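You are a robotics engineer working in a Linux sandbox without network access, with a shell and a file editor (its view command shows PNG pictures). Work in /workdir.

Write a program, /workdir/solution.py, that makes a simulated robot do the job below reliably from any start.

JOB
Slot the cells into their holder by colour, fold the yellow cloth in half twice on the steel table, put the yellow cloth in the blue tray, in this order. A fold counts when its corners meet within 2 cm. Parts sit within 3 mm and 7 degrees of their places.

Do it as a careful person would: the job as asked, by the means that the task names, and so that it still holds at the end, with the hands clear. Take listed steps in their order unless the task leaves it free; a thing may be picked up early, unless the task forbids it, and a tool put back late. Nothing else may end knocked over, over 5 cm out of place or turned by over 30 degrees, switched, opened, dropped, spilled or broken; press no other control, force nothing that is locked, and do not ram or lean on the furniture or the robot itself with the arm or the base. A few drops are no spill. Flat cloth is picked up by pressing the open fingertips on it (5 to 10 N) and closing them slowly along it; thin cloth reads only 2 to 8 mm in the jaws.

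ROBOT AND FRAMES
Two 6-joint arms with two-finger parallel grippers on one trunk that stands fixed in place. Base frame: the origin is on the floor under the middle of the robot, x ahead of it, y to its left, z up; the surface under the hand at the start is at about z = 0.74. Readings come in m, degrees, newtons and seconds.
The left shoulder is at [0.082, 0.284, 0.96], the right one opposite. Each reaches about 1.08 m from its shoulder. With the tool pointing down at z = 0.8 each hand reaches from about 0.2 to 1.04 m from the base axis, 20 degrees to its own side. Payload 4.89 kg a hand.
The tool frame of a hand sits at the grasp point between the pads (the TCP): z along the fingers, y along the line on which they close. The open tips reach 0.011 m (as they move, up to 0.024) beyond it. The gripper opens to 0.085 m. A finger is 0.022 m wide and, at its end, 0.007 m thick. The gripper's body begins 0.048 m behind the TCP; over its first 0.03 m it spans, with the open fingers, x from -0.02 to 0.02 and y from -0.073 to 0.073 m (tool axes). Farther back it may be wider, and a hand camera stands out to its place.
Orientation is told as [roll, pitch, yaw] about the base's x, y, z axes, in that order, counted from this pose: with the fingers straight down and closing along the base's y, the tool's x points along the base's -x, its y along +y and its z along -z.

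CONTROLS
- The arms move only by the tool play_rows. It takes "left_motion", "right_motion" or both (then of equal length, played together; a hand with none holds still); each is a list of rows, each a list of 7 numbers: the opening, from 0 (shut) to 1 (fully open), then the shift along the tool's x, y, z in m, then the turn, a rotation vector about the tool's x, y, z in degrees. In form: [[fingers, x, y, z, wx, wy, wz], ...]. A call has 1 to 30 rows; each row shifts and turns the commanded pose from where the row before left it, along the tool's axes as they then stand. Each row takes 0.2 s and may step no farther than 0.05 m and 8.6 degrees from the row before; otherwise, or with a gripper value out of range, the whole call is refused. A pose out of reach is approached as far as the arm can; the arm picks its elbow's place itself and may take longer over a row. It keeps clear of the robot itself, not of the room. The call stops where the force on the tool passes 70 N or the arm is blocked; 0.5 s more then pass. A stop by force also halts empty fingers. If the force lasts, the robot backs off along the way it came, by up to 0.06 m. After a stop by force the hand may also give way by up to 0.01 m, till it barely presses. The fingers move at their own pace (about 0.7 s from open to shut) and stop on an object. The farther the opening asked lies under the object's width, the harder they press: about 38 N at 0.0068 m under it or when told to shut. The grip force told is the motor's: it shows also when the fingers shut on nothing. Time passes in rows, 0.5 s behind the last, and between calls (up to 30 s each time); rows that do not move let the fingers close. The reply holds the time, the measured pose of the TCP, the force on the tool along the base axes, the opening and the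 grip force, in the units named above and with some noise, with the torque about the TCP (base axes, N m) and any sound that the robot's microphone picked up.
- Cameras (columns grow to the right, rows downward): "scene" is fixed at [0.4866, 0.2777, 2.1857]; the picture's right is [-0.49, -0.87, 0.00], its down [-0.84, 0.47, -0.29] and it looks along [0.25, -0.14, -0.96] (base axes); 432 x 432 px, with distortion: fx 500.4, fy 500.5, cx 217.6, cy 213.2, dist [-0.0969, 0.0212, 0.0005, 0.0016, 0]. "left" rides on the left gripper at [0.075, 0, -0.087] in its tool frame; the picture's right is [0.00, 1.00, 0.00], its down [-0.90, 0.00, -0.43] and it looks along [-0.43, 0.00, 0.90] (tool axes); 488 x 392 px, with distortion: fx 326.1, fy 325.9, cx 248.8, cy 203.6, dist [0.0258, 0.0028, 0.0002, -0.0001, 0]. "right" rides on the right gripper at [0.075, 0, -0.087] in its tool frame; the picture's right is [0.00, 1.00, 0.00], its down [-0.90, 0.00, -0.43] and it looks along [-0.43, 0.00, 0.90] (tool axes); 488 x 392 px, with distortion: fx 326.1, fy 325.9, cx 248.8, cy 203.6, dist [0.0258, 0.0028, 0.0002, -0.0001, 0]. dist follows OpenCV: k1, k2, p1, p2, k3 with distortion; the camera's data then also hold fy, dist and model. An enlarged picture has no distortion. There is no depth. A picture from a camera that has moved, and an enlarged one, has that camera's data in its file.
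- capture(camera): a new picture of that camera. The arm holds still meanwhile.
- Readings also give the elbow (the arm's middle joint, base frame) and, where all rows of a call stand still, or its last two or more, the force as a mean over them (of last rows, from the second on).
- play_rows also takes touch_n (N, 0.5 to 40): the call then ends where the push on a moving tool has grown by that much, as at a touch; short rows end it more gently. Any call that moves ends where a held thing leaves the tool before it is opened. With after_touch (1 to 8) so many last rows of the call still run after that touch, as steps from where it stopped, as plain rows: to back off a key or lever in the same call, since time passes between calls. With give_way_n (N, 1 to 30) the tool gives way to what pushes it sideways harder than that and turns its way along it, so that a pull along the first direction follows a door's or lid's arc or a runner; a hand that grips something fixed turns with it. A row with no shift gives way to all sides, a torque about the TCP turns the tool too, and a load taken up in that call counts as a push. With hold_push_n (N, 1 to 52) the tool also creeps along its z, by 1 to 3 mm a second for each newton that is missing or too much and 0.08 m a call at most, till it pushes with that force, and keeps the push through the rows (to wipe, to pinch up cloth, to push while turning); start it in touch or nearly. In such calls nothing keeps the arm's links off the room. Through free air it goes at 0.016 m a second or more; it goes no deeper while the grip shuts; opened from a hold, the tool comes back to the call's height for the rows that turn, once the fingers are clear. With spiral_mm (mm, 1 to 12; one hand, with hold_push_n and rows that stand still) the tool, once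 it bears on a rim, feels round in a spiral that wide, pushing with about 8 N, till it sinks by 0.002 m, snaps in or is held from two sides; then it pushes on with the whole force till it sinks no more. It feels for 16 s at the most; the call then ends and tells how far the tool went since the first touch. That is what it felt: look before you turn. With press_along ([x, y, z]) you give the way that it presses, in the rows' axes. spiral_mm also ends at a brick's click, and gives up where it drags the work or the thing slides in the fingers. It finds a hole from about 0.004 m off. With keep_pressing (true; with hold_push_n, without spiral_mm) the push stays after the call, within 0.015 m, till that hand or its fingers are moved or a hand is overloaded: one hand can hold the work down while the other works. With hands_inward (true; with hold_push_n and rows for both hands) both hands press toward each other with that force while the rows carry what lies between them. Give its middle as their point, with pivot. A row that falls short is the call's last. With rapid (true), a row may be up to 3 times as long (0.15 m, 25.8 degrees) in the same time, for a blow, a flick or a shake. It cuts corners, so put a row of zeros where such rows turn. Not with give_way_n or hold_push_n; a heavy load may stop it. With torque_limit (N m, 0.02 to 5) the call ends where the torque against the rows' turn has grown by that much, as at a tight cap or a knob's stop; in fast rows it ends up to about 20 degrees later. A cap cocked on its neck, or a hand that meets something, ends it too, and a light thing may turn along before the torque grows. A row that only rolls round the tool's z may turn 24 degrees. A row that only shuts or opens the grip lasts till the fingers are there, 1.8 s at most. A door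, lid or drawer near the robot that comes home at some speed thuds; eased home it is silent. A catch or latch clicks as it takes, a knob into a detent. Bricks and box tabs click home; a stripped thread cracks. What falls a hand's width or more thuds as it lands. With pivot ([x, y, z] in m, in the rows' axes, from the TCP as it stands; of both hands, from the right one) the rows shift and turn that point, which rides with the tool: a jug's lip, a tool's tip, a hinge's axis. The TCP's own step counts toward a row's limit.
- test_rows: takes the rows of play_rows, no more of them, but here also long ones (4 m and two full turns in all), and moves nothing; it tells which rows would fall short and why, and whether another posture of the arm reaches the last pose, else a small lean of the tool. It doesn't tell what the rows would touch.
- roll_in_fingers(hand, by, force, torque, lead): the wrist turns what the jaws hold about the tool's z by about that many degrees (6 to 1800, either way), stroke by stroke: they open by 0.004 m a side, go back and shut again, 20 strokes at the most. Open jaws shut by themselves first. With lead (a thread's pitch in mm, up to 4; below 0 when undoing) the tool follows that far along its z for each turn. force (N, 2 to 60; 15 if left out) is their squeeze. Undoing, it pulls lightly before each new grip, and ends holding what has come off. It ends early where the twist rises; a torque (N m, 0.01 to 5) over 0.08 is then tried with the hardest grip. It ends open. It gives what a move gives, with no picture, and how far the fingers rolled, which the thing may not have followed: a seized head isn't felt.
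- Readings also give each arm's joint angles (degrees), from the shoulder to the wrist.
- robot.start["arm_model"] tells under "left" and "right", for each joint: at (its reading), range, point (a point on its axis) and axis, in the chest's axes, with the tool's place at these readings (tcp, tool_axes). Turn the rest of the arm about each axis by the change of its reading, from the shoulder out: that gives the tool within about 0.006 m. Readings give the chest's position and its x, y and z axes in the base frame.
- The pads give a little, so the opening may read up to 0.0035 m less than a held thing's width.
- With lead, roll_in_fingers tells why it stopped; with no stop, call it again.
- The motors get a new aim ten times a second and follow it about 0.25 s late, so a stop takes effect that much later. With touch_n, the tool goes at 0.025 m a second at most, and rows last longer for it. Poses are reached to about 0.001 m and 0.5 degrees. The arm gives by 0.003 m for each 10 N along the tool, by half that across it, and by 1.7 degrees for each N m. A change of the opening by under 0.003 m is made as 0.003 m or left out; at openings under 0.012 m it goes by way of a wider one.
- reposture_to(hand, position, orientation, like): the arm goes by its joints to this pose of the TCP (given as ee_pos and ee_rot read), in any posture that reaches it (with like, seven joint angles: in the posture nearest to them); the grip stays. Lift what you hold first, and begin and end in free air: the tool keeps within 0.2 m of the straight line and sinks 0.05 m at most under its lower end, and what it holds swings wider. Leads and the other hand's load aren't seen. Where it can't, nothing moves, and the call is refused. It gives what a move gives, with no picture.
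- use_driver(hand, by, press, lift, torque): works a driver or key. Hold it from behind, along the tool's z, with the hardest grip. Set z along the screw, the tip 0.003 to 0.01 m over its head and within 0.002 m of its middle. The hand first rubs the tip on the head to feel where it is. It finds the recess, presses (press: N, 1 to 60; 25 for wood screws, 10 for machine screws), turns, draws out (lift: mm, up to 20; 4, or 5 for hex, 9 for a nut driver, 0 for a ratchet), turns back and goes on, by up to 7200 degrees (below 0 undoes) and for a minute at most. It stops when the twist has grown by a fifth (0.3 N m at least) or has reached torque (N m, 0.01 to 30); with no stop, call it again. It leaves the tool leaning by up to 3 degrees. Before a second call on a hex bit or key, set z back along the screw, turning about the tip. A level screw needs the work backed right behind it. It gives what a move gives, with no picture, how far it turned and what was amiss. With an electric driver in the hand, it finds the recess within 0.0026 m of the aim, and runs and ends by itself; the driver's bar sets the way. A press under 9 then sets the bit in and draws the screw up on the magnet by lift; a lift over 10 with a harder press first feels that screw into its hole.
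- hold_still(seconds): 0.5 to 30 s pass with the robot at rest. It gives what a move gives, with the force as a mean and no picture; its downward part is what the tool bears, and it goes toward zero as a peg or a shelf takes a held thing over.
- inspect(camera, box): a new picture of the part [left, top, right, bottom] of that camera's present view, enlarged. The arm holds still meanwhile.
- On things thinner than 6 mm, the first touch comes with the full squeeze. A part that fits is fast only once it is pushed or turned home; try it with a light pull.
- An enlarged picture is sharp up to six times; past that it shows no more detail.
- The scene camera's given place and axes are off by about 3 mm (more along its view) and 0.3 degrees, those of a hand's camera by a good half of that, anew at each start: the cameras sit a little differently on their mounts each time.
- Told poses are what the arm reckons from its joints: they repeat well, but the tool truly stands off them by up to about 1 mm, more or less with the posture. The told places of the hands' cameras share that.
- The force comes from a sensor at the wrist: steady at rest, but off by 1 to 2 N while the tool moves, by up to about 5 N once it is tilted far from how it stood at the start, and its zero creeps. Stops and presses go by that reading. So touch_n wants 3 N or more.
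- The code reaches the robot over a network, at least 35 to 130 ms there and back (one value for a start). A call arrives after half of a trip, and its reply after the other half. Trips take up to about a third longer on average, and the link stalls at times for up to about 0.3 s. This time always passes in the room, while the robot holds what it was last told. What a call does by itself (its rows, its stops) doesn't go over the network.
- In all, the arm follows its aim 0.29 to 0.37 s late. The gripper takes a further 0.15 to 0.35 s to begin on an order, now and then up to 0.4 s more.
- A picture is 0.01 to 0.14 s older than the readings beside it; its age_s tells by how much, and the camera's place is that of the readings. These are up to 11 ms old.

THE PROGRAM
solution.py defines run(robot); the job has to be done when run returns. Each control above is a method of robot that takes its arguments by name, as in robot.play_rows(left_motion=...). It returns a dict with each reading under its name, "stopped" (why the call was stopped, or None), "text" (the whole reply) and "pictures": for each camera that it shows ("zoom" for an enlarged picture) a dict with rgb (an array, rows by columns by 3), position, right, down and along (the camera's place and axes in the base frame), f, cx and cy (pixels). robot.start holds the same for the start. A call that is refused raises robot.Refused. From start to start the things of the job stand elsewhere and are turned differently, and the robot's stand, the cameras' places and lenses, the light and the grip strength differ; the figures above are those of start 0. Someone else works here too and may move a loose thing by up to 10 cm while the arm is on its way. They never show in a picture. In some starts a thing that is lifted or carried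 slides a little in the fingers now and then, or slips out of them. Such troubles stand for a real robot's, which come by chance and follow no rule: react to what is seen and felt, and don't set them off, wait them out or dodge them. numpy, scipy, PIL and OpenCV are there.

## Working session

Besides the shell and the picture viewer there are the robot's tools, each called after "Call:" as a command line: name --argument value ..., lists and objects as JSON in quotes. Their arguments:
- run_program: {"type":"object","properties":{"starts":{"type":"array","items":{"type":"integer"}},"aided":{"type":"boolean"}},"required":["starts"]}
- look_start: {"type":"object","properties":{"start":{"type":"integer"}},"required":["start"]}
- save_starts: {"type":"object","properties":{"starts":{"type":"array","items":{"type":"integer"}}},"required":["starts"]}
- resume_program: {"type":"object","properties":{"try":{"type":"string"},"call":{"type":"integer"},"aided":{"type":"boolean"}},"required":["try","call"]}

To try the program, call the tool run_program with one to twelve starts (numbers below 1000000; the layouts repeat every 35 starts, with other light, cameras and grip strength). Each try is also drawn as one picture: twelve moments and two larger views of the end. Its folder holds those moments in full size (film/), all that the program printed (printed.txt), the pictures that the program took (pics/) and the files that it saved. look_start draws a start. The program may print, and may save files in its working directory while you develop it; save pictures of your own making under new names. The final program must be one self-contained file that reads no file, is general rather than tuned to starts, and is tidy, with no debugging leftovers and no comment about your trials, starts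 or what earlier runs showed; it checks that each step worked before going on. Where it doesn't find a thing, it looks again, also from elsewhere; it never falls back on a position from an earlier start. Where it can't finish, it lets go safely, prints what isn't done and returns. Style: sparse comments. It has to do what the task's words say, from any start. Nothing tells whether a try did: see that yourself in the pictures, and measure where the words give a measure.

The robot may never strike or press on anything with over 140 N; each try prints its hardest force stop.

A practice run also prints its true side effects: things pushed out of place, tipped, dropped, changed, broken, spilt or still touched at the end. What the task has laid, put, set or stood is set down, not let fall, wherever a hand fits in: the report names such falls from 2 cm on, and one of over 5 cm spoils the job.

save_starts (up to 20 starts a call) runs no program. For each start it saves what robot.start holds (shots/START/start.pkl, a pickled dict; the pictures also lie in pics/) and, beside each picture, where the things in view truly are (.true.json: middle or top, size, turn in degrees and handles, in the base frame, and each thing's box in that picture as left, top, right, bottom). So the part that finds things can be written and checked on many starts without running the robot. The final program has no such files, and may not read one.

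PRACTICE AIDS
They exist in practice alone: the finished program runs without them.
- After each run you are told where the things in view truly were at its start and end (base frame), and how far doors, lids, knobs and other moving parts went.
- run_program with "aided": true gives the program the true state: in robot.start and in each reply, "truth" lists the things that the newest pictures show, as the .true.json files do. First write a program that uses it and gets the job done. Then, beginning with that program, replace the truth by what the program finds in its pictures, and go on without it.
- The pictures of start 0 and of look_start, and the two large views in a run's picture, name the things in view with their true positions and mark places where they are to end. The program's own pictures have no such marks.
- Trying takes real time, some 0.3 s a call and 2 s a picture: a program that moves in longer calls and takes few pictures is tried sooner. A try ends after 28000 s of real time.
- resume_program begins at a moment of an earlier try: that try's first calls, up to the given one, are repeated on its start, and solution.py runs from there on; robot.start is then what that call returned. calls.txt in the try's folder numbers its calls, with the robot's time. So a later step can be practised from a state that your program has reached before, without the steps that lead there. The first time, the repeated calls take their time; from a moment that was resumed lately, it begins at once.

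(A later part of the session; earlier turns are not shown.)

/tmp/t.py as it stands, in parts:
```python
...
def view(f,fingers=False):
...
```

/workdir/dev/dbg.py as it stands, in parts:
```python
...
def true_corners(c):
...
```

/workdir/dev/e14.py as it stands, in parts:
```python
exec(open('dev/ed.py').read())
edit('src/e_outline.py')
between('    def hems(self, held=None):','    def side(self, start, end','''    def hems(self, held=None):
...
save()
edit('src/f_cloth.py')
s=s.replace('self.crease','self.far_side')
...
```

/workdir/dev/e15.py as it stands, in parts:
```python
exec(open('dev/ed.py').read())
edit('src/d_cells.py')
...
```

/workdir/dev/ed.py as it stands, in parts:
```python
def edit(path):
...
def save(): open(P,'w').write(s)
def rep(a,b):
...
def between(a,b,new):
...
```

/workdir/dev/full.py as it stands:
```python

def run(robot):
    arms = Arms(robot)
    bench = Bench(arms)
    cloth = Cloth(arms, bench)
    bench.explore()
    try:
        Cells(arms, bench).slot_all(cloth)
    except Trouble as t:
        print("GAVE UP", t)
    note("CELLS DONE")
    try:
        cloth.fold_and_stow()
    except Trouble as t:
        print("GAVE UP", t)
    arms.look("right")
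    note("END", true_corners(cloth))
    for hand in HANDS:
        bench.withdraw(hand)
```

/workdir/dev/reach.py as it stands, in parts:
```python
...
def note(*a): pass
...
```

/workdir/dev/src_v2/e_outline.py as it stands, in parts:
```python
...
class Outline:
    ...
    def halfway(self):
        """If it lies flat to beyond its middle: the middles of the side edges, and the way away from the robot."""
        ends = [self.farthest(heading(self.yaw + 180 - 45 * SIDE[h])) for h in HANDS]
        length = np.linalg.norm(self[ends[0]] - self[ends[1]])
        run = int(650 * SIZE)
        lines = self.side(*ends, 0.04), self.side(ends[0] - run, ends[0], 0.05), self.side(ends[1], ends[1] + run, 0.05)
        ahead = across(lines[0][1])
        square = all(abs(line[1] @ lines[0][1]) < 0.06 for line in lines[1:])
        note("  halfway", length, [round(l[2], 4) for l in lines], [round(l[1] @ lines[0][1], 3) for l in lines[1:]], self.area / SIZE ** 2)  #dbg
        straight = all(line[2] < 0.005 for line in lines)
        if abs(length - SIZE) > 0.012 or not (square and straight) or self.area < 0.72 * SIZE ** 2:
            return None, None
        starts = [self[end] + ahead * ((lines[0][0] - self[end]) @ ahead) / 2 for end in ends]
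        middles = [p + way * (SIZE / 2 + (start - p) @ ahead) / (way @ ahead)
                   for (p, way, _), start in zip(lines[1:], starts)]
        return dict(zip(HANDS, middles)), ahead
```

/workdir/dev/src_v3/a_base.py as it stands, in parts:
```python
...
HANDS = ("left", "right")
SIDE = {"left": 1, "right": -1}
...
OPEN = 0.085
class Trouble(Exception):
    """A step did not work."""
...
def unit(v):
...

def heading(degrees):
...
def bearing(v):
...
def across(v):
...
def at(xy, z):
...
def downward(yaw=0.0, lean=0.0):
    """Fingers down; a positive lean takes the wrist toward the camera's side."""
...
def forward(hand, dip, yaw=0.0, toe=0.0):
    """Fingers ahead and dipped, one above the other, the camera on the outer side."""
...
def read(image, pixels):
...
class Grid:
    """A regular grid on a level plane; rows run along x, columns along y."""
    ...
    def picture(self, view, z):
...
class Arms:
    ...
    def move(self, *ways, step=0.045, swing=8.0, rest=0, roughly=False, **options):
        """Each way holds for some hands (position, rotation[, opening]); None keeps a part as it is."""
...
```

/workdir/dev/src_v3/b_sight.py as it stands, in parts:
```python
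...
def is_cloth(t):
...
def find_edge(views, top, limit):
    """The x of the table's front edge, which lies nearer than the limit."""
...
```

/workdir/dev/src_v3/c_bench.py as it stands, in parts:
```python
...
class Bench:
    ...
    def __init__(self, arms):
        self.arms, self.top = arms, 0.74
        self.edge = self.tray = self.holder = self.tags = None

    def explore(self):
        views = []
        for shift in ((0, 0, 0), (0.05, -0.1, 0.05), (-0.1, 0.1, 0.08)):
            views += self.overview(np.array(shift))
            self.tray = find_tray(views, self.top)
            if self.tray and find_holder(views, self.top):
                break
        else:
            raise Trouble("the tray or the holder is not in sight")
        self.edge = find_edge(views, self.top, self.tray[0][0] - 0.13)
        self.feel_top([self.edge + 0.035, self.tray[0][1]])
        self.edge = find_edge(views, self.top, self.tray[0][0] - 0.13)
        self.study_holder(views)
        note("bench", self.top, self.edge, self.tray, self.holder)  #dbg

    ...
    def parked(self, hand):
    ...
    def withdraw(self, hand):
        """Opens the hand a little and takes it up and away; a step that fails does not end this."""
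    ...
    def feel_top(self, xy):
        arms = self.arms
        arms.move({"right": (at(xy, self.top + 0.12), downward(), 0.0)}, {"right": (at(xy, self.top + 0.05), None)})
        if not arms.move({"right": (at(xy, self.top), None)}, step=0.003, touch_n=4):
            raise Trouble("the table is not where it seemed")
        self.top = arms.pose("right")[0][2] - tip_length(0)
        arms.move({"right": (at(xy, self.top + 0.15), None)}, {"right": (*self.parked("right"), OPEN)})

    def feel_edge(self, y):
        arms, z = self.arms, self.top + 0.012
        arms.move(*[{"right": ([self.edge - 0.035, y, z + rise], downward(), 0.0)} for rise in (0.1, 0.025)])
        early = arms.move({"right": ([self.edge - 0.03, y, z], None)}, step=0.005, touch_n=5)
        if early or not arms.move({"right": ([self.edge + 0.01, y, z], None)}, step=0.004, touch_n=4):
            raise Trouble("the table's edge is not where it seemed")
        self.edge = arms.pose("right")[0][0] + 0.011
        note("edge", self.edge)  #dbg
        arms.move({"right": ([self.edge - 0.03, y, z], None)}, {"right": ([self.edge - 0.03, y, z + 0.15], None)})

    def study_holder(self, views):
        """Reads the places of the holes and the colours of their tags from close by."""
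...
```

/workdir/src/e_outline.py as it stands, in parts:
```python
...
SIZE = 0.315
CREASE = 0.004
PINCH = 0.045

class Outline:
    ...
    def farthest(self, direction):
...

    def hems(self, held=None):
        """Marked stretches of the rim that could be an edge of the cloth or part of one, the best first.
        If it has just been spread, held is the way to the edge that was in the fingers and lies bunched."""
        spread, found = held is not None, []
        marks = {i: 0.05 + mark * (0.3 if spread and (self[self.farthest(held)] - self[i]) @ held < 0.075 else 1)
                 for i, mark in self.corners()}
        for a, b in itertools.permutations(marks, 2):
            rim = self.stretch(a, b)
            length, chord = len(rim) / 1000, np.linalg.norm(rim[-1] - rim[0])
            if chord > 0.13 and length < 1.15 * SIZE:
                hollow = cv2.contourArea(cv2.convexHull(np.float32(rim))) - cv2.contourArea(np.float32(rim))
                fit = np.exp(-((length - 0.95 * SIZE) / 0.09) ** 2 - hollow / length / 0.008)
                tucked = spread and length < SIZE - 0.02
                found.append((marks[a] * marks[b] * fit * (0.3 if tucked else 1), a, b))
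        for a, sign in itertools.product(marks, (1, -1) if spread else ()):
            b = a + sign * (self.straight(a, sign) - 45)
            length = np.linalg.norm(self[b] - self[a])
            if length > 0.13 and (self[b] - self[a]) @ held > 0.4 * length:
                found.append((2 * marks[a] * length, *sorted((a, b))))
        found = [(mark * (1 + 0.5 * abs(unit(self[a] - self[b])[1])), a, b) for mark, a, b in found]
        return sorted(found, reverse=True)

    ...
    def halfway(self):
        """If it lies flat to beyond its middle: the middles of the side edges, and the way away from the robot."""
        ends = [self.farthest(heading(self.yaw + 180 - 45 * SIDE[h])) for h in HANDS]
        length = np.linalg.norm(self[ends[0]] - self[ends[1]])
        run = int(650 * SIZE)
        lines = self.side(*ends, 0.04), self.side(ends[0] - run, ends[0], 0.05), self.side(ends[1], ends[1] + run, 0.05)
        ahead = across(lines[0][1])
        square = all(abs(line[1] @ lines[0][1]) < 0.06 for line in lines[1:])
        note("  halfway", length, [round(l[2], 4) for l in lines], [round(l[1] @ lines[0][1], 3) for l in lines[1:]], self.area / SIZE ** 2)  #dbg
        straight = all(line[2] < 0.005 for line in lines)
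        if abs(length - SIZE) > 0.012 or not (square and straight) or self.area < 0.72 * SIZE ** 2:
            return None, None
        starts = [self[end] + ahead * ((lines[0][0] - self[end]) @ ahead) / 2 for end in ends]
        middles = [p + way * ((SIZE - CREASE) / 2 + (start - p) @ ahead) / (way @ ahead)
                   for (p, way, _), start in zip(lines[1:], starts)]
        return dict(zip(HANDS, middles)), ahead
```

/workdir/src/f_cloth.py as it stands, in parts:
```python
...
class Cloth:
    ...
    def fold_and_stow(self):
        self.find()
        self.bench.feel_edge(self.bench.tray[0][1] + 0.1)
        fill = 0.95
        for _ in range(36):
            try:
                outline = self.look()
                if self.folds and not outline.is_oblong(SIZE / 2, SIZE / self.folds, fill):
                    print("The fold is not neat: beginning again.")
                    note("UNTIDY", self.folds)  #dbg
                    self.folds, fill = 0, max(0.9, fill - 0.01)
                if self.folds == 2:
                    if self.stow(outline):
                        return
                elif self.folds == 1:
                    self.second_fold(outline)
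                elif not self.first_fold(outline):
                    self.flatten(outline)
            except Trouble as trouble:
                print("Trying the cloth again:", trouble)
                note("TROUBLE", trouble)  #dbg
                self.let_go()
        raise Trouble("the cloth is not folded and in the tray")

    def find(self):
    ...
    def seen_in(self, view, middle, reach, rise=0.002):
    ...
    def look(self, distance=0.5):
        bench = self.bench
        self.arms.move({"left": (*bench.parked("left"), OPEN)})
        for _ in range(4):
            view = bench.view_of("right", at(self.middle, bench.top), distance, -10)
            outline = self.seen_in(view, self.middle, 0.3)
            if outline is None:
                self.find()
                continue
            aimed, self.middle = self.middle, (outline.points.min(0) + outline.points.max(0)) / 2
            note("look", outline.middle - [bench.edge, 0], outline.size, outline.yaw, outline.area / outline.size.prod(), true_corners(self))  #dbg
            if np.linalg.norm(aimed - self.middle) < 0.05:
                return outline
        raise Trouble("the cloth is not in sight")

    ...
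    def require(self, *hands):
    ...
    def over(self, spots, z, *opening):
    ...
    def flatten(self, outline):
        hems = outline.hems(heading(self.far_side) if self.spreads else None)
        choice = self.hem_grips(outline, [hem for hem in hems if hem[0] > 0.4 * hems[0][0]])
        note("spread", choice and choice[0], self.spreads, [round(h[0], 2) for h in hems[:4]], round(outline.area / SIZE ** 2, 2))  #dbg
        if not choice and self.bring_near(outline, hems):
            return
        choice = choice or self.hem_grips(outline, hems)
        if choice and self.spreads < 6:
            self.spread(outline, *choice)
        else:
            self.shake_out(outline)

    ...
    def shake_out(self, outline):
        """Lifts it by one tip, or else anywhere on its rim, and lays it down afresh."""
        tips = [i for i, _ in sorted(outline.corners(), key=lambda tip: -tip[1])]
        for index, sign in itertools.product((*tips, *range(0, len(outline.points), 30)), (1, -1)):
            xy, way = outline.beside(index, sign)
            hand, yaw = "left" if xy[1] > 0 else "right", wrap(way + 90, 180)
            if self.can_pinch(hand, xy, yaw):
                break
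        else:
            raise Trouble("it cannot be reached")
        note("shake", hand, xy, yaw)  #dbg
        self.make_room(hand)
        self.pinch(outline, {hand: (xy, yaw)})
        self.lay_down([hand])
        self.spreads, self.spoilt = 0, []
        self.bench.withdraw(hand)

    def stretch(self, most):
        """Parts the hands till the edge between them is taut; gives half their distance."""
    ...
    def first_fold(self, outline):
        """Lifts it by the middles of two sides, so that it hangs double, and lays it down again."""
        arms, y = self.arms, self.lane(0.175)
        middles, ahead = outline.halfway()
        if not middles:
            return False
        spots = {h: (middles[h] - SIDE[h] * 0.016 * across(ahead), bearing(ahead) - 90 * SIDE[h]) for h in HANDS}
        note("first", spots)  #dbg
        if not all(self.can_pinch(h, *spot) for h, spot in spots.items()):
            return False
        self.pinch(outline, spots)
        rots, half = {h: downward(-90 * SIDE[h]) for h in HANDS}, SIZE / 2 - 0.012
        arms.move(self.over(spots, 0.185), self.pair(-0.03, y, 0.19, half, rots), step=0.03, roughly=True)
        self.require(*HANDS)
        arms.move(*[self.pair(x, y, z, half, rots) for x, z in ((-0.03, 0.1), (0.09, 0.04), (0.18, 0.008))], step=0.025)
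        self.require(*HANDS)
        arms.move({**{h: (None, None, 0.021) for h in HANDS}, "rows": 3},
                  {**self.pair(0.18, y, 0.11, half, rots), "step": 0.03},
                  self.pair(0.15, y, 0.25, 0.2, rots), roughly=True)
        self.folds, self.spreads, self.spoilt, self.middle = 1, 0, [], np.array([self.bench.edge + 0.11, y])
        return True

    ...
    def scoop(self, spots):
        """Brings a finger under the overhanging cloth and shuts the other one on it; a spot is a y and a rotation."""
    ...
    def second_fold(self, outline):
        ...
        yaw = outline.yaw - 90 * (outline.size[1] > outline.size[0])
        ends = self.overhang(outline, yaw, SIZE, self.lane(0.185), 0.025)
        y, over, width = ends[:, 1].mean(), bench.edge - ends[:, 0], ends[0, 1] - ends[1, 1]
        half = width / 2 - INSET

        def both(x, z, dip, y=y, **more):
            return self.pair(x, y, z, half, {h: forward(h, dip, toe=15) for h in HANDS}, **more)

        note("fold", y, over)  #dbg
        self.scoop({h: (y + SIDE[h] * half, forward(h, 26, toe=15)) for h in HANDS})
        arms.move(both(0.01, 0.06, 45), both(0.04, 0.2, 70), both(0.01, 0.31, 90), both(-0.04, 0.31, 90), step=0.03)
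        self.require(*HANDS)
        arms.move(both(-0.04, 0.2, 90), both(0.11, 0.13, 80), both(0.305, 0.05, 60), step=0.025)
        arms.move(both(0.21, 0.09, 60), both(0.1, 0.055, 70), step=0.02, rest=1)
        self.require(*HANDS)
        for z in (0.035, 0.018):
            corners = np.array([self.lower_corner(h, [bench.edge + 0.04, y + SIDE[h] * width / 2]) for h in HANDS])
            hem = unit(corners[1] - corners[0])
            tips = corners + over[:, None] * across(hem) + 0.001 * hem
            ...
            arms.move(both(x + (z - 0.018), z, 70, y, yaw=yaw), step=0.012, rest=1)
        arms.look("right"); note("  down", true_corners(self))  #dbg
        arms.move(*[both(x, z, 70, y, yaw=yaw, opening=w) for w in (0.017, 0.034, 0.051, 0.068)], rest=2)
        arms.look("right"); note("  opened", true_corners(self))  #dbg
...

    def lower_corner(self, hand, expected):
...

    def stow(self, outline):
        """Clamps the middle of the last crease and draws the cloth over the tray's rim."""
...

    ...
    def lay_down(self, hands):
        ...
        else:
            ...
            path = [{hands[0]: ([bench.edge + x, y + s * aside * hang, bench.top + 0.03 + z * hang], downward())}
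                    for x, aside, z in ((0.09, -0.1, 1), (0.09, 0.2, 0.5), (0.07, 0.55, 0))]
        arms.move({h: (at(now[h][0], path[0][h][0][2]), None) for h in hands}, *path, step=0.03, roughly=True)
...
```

View /workdir/view/a.png

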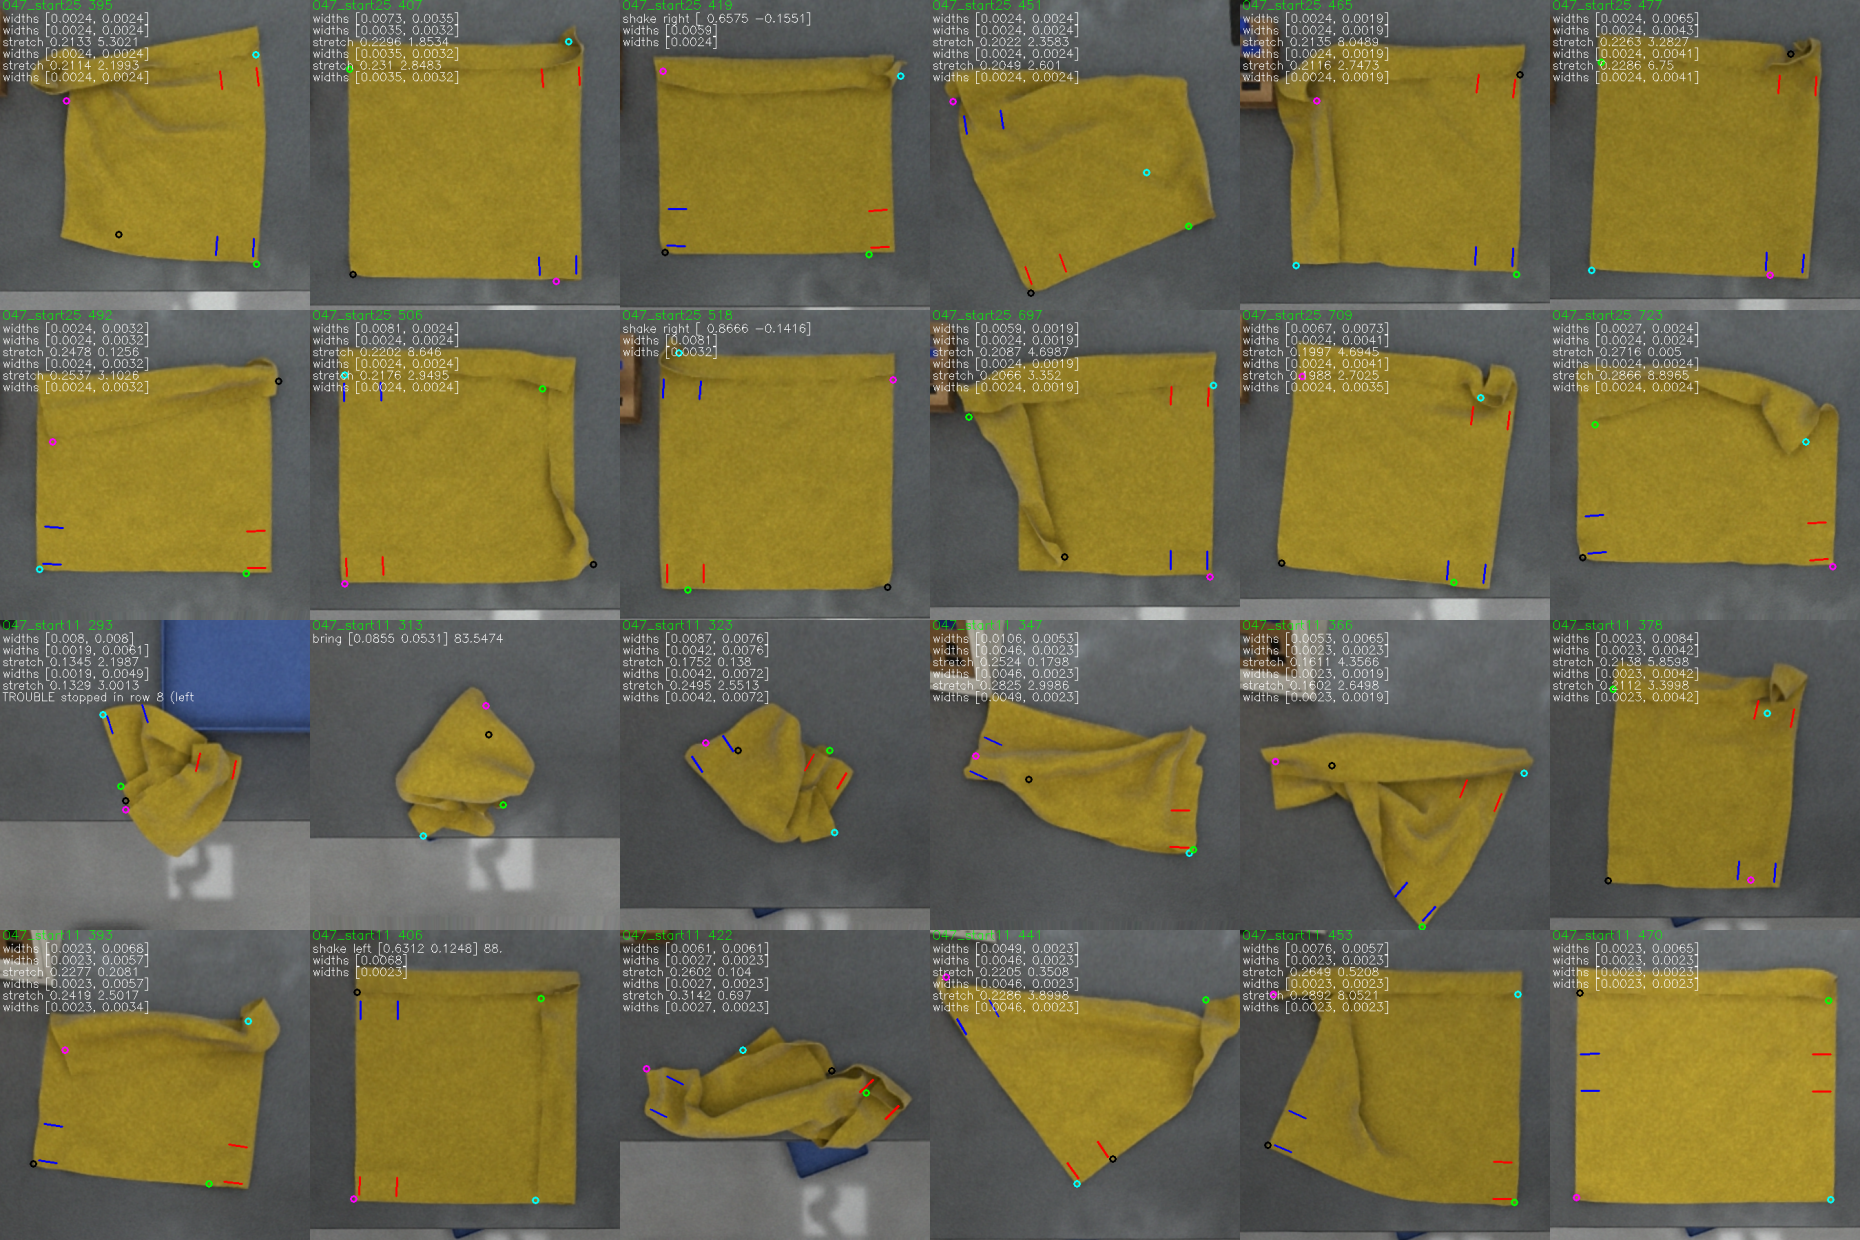

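```bash
cd /workdir && python3 - <<'EOF'
exec(open('dev/ed.py').read())
edit('src/c_bench.py')
rep("        self.arms, self.top = arms, 0.74\n","        self.arms, self.top, self.skew = arms, 0.74, 0.0\n")
rep('''        self.edge = find_edge(views, self.top, self.tray[0][0] - 0.13)
        self.study_holder(views)
''','''        self.edge = find_edge(views, self.top, self.tray[0][0] - 0.13)
        self.feel_edge(self.tray[0][1] + 0.1)
        self.study_holder(views)
''')
rep('''        arms.move({"right": (at(xy, self.top + 0.15), None)}, {"right": (*self.parked("right"), OPEN)})
''','''        arms.move({"right": (at(xy, self.top + 0.1), None)})
''')
rep('''        arms.move({"right": ([self.edge - 0.03, y, z], None)}, {"right": ([self.edge - 0.03, y, z + 0.15], None)})
''','''        arms.move({"right": ([self.edge - 0.03, y, z], None)}, {"right": ([self.edge - 0.03, y, z + 0.15], None)},
                  {"right": (*self.parked("right"), OPEN)})

    def register(self, view):
        """Shifts the camera's given place so that the table's edge shows where it was felt."""
        grid = Grid((self.edge - 0.012, view.origin[1] - 0.25), (self.edge + 0.012, view.origin[1] + 0.25), 0.0005)
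        tones, shown = grid.picture(view, self.top)
        bare = (shown & ~is_cloth(tones)).all(0)
        if bare.sum() > 100:
            slope = np.abs(ndimage.gaussian_filter1d(np.median(tones[:, bare, 0], 1), 2, order=1))
            if slope.max() > 0.02:
                self.skew = grid.xy[np.argmax(slope), 0, 0] + 0.0008 - self.edge
        view.origin[0] -= self.skew
''')
save()
edit('src/e_outline.py')
rep("CREASE = 0.004\n","")
rep("((SIZE - CREASE) / 2 + (start - p) @ ahead)","(SIZE / 2 + (start - p) @ ahead)")
rep('''    def hems(self, held=None):
        """Marked stretches of the rim that could be an edge of the cloth or part of one, the best first.
''','''    def hems(self, held, parts):
        """Marked stretches of the rim that could be an edge of the cloth (or parts of one), the best first.
''')
rep("(1, -1) if spread else ()","(1, -1) if spread and parts else ()")
save()
edit('src/f_cloth.py')
rep('''        self.bench.feel_edge(self.bench.tray[0][1] + 0.1)
        fill = 0.95
        for _ in range(36):''','''        fill = 0.94
        for _ in range(48):''')
rep("max(0.9, fill - 0.01)","max(0.88, fill - 0.015)")
rep('''            outline = self.seen_in(view, self.middle, 0.3)
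''','''            bench.register(view)
            outline = self.seen_in(view, self.middle, 0.3)
''')
rep("outline.size.prod(), true_corners(self))  #dbg\n","outline.size.prod(), true_corners(self))  #dbg\n            note('  skew', bench.skew)  #dbg\n")
rep('''        hems = outline.hems(heading(self.far_side) if self.spreads else None)
''','''        parts = outline.area < 0.6 * SIZE ** 2 or self.spreads % 3 == 2
        hems = outline.hems(heading(self.far_side) if self.spreads else None, parts)
''')
rep("self.spreads < 6:","self.spreads < 9:")
rep('''        self.spreads, self.spoilt = 0, []
        self.bench.withdraw(hand)
''','''        self.spreads, self.spoilt = 0, []
        self.bench.withdraw(hand)
        self.find()
''')
rep("((0.09, -0.1, 1), (0.09, 0.2, 0.5), (0.07, 0.55, 0))","((0.09, -0.3, 1), (0.09, 0, 0.5), (0.08, 0.3, 0))")
between('''        note("fold", y, over)''','''        arms.look("right"); note("  down", true_corners(self))  #dbg
        arms.move(*[both(''','''        def lower_corners():
            return np.array([self.lower_corner(h, [bench.edge + 0.04, y + SIDE[h] * width / 2]) for h in HANDS])

        note("fold", y, over)  #dbg
        self.scoop({h: (y + SIDE[h] * half, forward(h, 26, toe=15)) for h in HANDS})
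        arms.move(both(0.01, 0.06, 45), step=0.03)
        for slack in (0.01, 0.013, 0.018):
            arms.move(both(0.04, 0.2, 70), both(0.01, 0.31, 90), both(-0.04, 0.31, 90), step=0.03)
            self.require(*HANDS)
            arms.move(both(-0.04, 0.2, 90), both(0.11, 0.13, 80), both(0.305, 0.05, 60), step=0.025)
            arms.move(both(0.21, 0.09, 60), both(0.1, 0.055, 70), step=0.02, rest=1)
            self.require(*HANDS)
            gap = np.subtract(*lower_corners())
            note("  LAID", np.linalg.norm(gap) - width, bearing(gap) - 90, true_corners(self))  #dbg
            if abs(np.linalg.norm(gap) - width) < slack and abs(bearing(gap) - 90) < 20:
                break
        else:
            raise Trouble("its lower half does not lie flat")
        for z in (0.035, 0.018):
            corners = lower_corners()
            hem = unit(corners[1] - corners[0])
            tips = corners + over[:, None] * across(hem) + 0.001 * hem
            yaw = bearing(tips[0] - tips[1]) - 90
            x, y = tips.mean(0) - [bench.edge, 0]
            note("  corners", corners - [bench.edge, 0], yaw, x, y, true_corners(self))  #dbg
            arms.move(both(x + (z - 0.018), z, 70, y, yaw=yaw), step=0.012, rest=1)
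''')
save()
EOF
sed -n '/def second_fold/,/def lower_corner(self/p' src/f_cloth.py; grep -h "\] *corners" -A1 runs/04[267]_*/log.txt | tr -d '\n' | sed 's/\[[0-9]* [0-9]*\] *corners/\n/g' | python3 -c "
import sys,re,numpy as np
v=[]
for l in sys.stdin:
    n=[float(x) for x in re.findall(r'-?\d+\.\d*',l)[:4]]
    if len(n)==4: v.append(np.hypot(n[0]-n[2],n[1]-n[3])*1000)
print(np.sort(np.round(v)).astype(int))"
```

```text
    def second_fold(self, outline):
        """Turns the strip till one end overhangs, clamps that end and lays it back on the other."""
        arms, bench = self.arms, self.bench
        yaw = outline.yaw - 90 * (outline.size[1] > outline.size[0])
        ends = self.overhang(outline, yaw, SIZE, self.lane(0.185), 0.025)
        y, over, width = ends[:, 1].mean(), bench.edge - ends[:, 0], ends[0, 1] - ends[1, 1]
        half = width / 2 - INSET

        def both(x, z, dip, y=y, **more):
            return self.pair(x, y, z, half, {h: forward(h, dip, toe=15) for h in HANDS}, **more)

        def lower_corners():
            return np.array([self.lower_corner(h, [bench.edge + 0.04, y + SIDE[h] * width / 2]) for h in HANDS])

        note("fold", y, over)  #dbg
        self.scoop({h: (y + SIDE[h] * half, forward(h, 26, toe=15)) for h in HANDS})
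        arms.move(both(0.01, 0.06, 45), step=0.03)
        for slack in (0.01, 0.013, 0.018):
            arms.move(both(0.04, 0.2, 70), both(0.01, 0.31, 90), both(-0.04, 0.31, 90), step=0.03)
            self.require(*HANDS)
            arms.move(both(-0.04, 0.2, 90), both(0.11, 0.13, 80), both(0.305, 0.05, 60), step=0.025)
            arms.move(both(0.21, 0.09, 60), both(0.1, 0.055, 70), step=0.02, rest=1)
            self.require(*HANDS)
            gap = np.subtract(*lower_corners())
            note("  LAID", np.linalg.norm(gap) - width, bearing(gap) - 90, true_corners(self))  #dbg
            if abs(np.linalg.norm(gap) - width) < slack and abs(bearing(gap) - 90) < 20:
                break
        else:
            raise Trouble("its lower half does not lie flat")
        for z in (0.035, 0.018):
            corners = lower_corners()
            hem = unit(corners[1] - corners[0])
            tips = corners + over[:, None] * across(hem) + 0.001 * hem
            yaw = bearing(tips[0] - tips[1]) - 90
            x, y = tips.mean(0) - [bench.edge, 0]
            note("  corners", corners - [bench.edge, 0], yaw, x, y, true_corners(self))  #dbg
            arms.move(both(x + (z - 0.018), z, 70, y, yaw=yaw), step=0.012, rest=1)
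        arms.look("right"); note("  down", true_corners(self))  #dbg
        arms.move(*[both(x, z, 70, y, yaw=yaw, opening=w) for w in (0.017, 0.034, 0.051, 0.068)], rest=2)
        arms.look("right"); note("  opened", true_corners(self))  #dbg
        arms.move({**both(x - 0.005, 0.06, 70, y, yaw=yaw), "step": 0.02},
                  {h: ([bench.edge, y + s * 0.2, bench.top + 0.21], downward(-90 * s), OPEN) for h, s in SIDE.items()})
        self.folds, self.far_side, self.middle = 2, yaw, corners.mean(0) + SIZE / 4 * heading(yaw)

    def lower_corner(self, hand, expected):
[140 142 144 144 145 146 146 146 148 149 149 149 149 150 150 150 150 150
 150 151 151 151 151 151 151 151 152 152 152 152 152 152 152 152 153 153
 153 153 153 153 154 154 154 154 154 154 154 154 154 154 154 155 155 155
 155 155 155 155 155 155 155 156 156 156 156 156 156 156 156 156 156 156
 156 157 157 157 157 157 157 157 157 157 157 157 157 157 157 157 157 157
 157 158 158 158 158 158 159 159 159 160 160]
```

```bash
cd /workdir && python3 - <<'EOF'
exec(open('dev/ed.py').read())
edit('src/f_cloth.py')
between('''        note("fold", y, over)''','''    def lower_corner(self''','''        def lower_onto(corners, z):
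            hem = unit(corners[1] - corners[0])
            tips = corners + over[:, None] * across(hem) + 0.001 * hem
            place, yaw = tips.mean(0) - [bench.edge, 0], bearing(tips[0] - tips[1]) - 90
            note("  corners", corners - [bench.edge, 0], yaw, place, true_corners(self))  #dbg
            arms.move(both(place[0] + z - 0.018, z, 70, place[1], yaw=yaw), step=0.012, rest=1)
            return *place, yaw

        note("fold", y, over)  #dbg
        self.scoop({h: (y + SIDE[h] * half, forward(h, 26, toe=15)) for h in HANDS})
        arms.move(both(0.01, 0.06, 45), step=0.03)
        for slack in (0.012, 0.014, 0.018):
            arms.move(both(0.04, 0.2, 70), both(0.01, 0.31, 90), both(-0.04, 0.31, 90), step=0.03)
            self.require(*HANDS)
            arms.move(both(-0.04, 0.2, 90), both(0.11, 0.13, 80), both(0.305, 0.05, 60), step=0.025)
            arms.move(both(0.21, 0.09, 60), both(0.1, 0.055, 70), step=0.02, rest=1)
            self.require(*HANDS)
            left, right = corners = self.lower_corners(y, width)
            note("  LAID", np.linalg.norm(left - right) - width, bearing(left - right) - 90, true_corners(self))  #dbg
            if abs(np.linalg.norm(left - right) - width) < slack and abs(bearing(left - right) - 90) < 20:
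                break
        else:
            raise Trouble("its lower half does not lie flat")
        lower_onto(corners, 0.035)
        x, y, yaw = lower_onto(self.lower_corners(y, width), 0.018)
        arms.look("right"); note("  down", true_corners(self))  #dbg
        arms.move(*[both(x, 0.018, 70, y, yaw=yaw, opening=w) for w in (0.017, 0.034, 0.051, 0.068)], rest=2)
        arms.look("right"); note("  opened", true_corners(self))  #dbg
        arms.move({**both(x - 0.005, 0.06, 70, y, yaw=yaw), "step": 0.02},
                  {h: ([bench.edge, y + s * 0.2, bench.top + 0.21], downward(-90 * s), OPEN) for h, s in SIDE.items()})
        self.folds, self.far_side, self.middle = 2, yaw, np.array([bench.edge + x + 0.055, y])

''')
between('''        def lower_corners():''','''        def lower_onto''','')
between('''    def lower_corner(self''','''    def stow(self''','''    def lower_corners(self, y, width):
        """The two corners that lie on the table, each seen from the hand above it."""
        corners = []
        for hand, s in SIDE.items():
            expected = np.array([self.bench.edge + 0.04, y + s * width / 2])
            outline = self.seen_in(self.arms.look(hand, fingers=False), expected, 0.09)
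            if outline is None:
                raise Trouble("its lower half is not in sight")
            corners.append(outline[outline.farthest(heading(180 - 45 * s))])
        return np.array(corners)

''')
rep("            note('  skew', bench.skew)  #dbg\n","")
rep("outline.size.prod(), true_corners(self))  #dbg\n","outline.size.prod(), true_corners(self))  #dbg\n")
rep('''        note("first", spots)  #dbg''','''        note("first", spots, self.bench.skew)  #dbg''')
save()
EOF
./build.sh final && python3 dev/lint.py; ./build.sh dev/full.py
```

```text
1534 solution.py
never used []
undefined set()
attrs never read set()
longest 120 0
1617 solution.py
```

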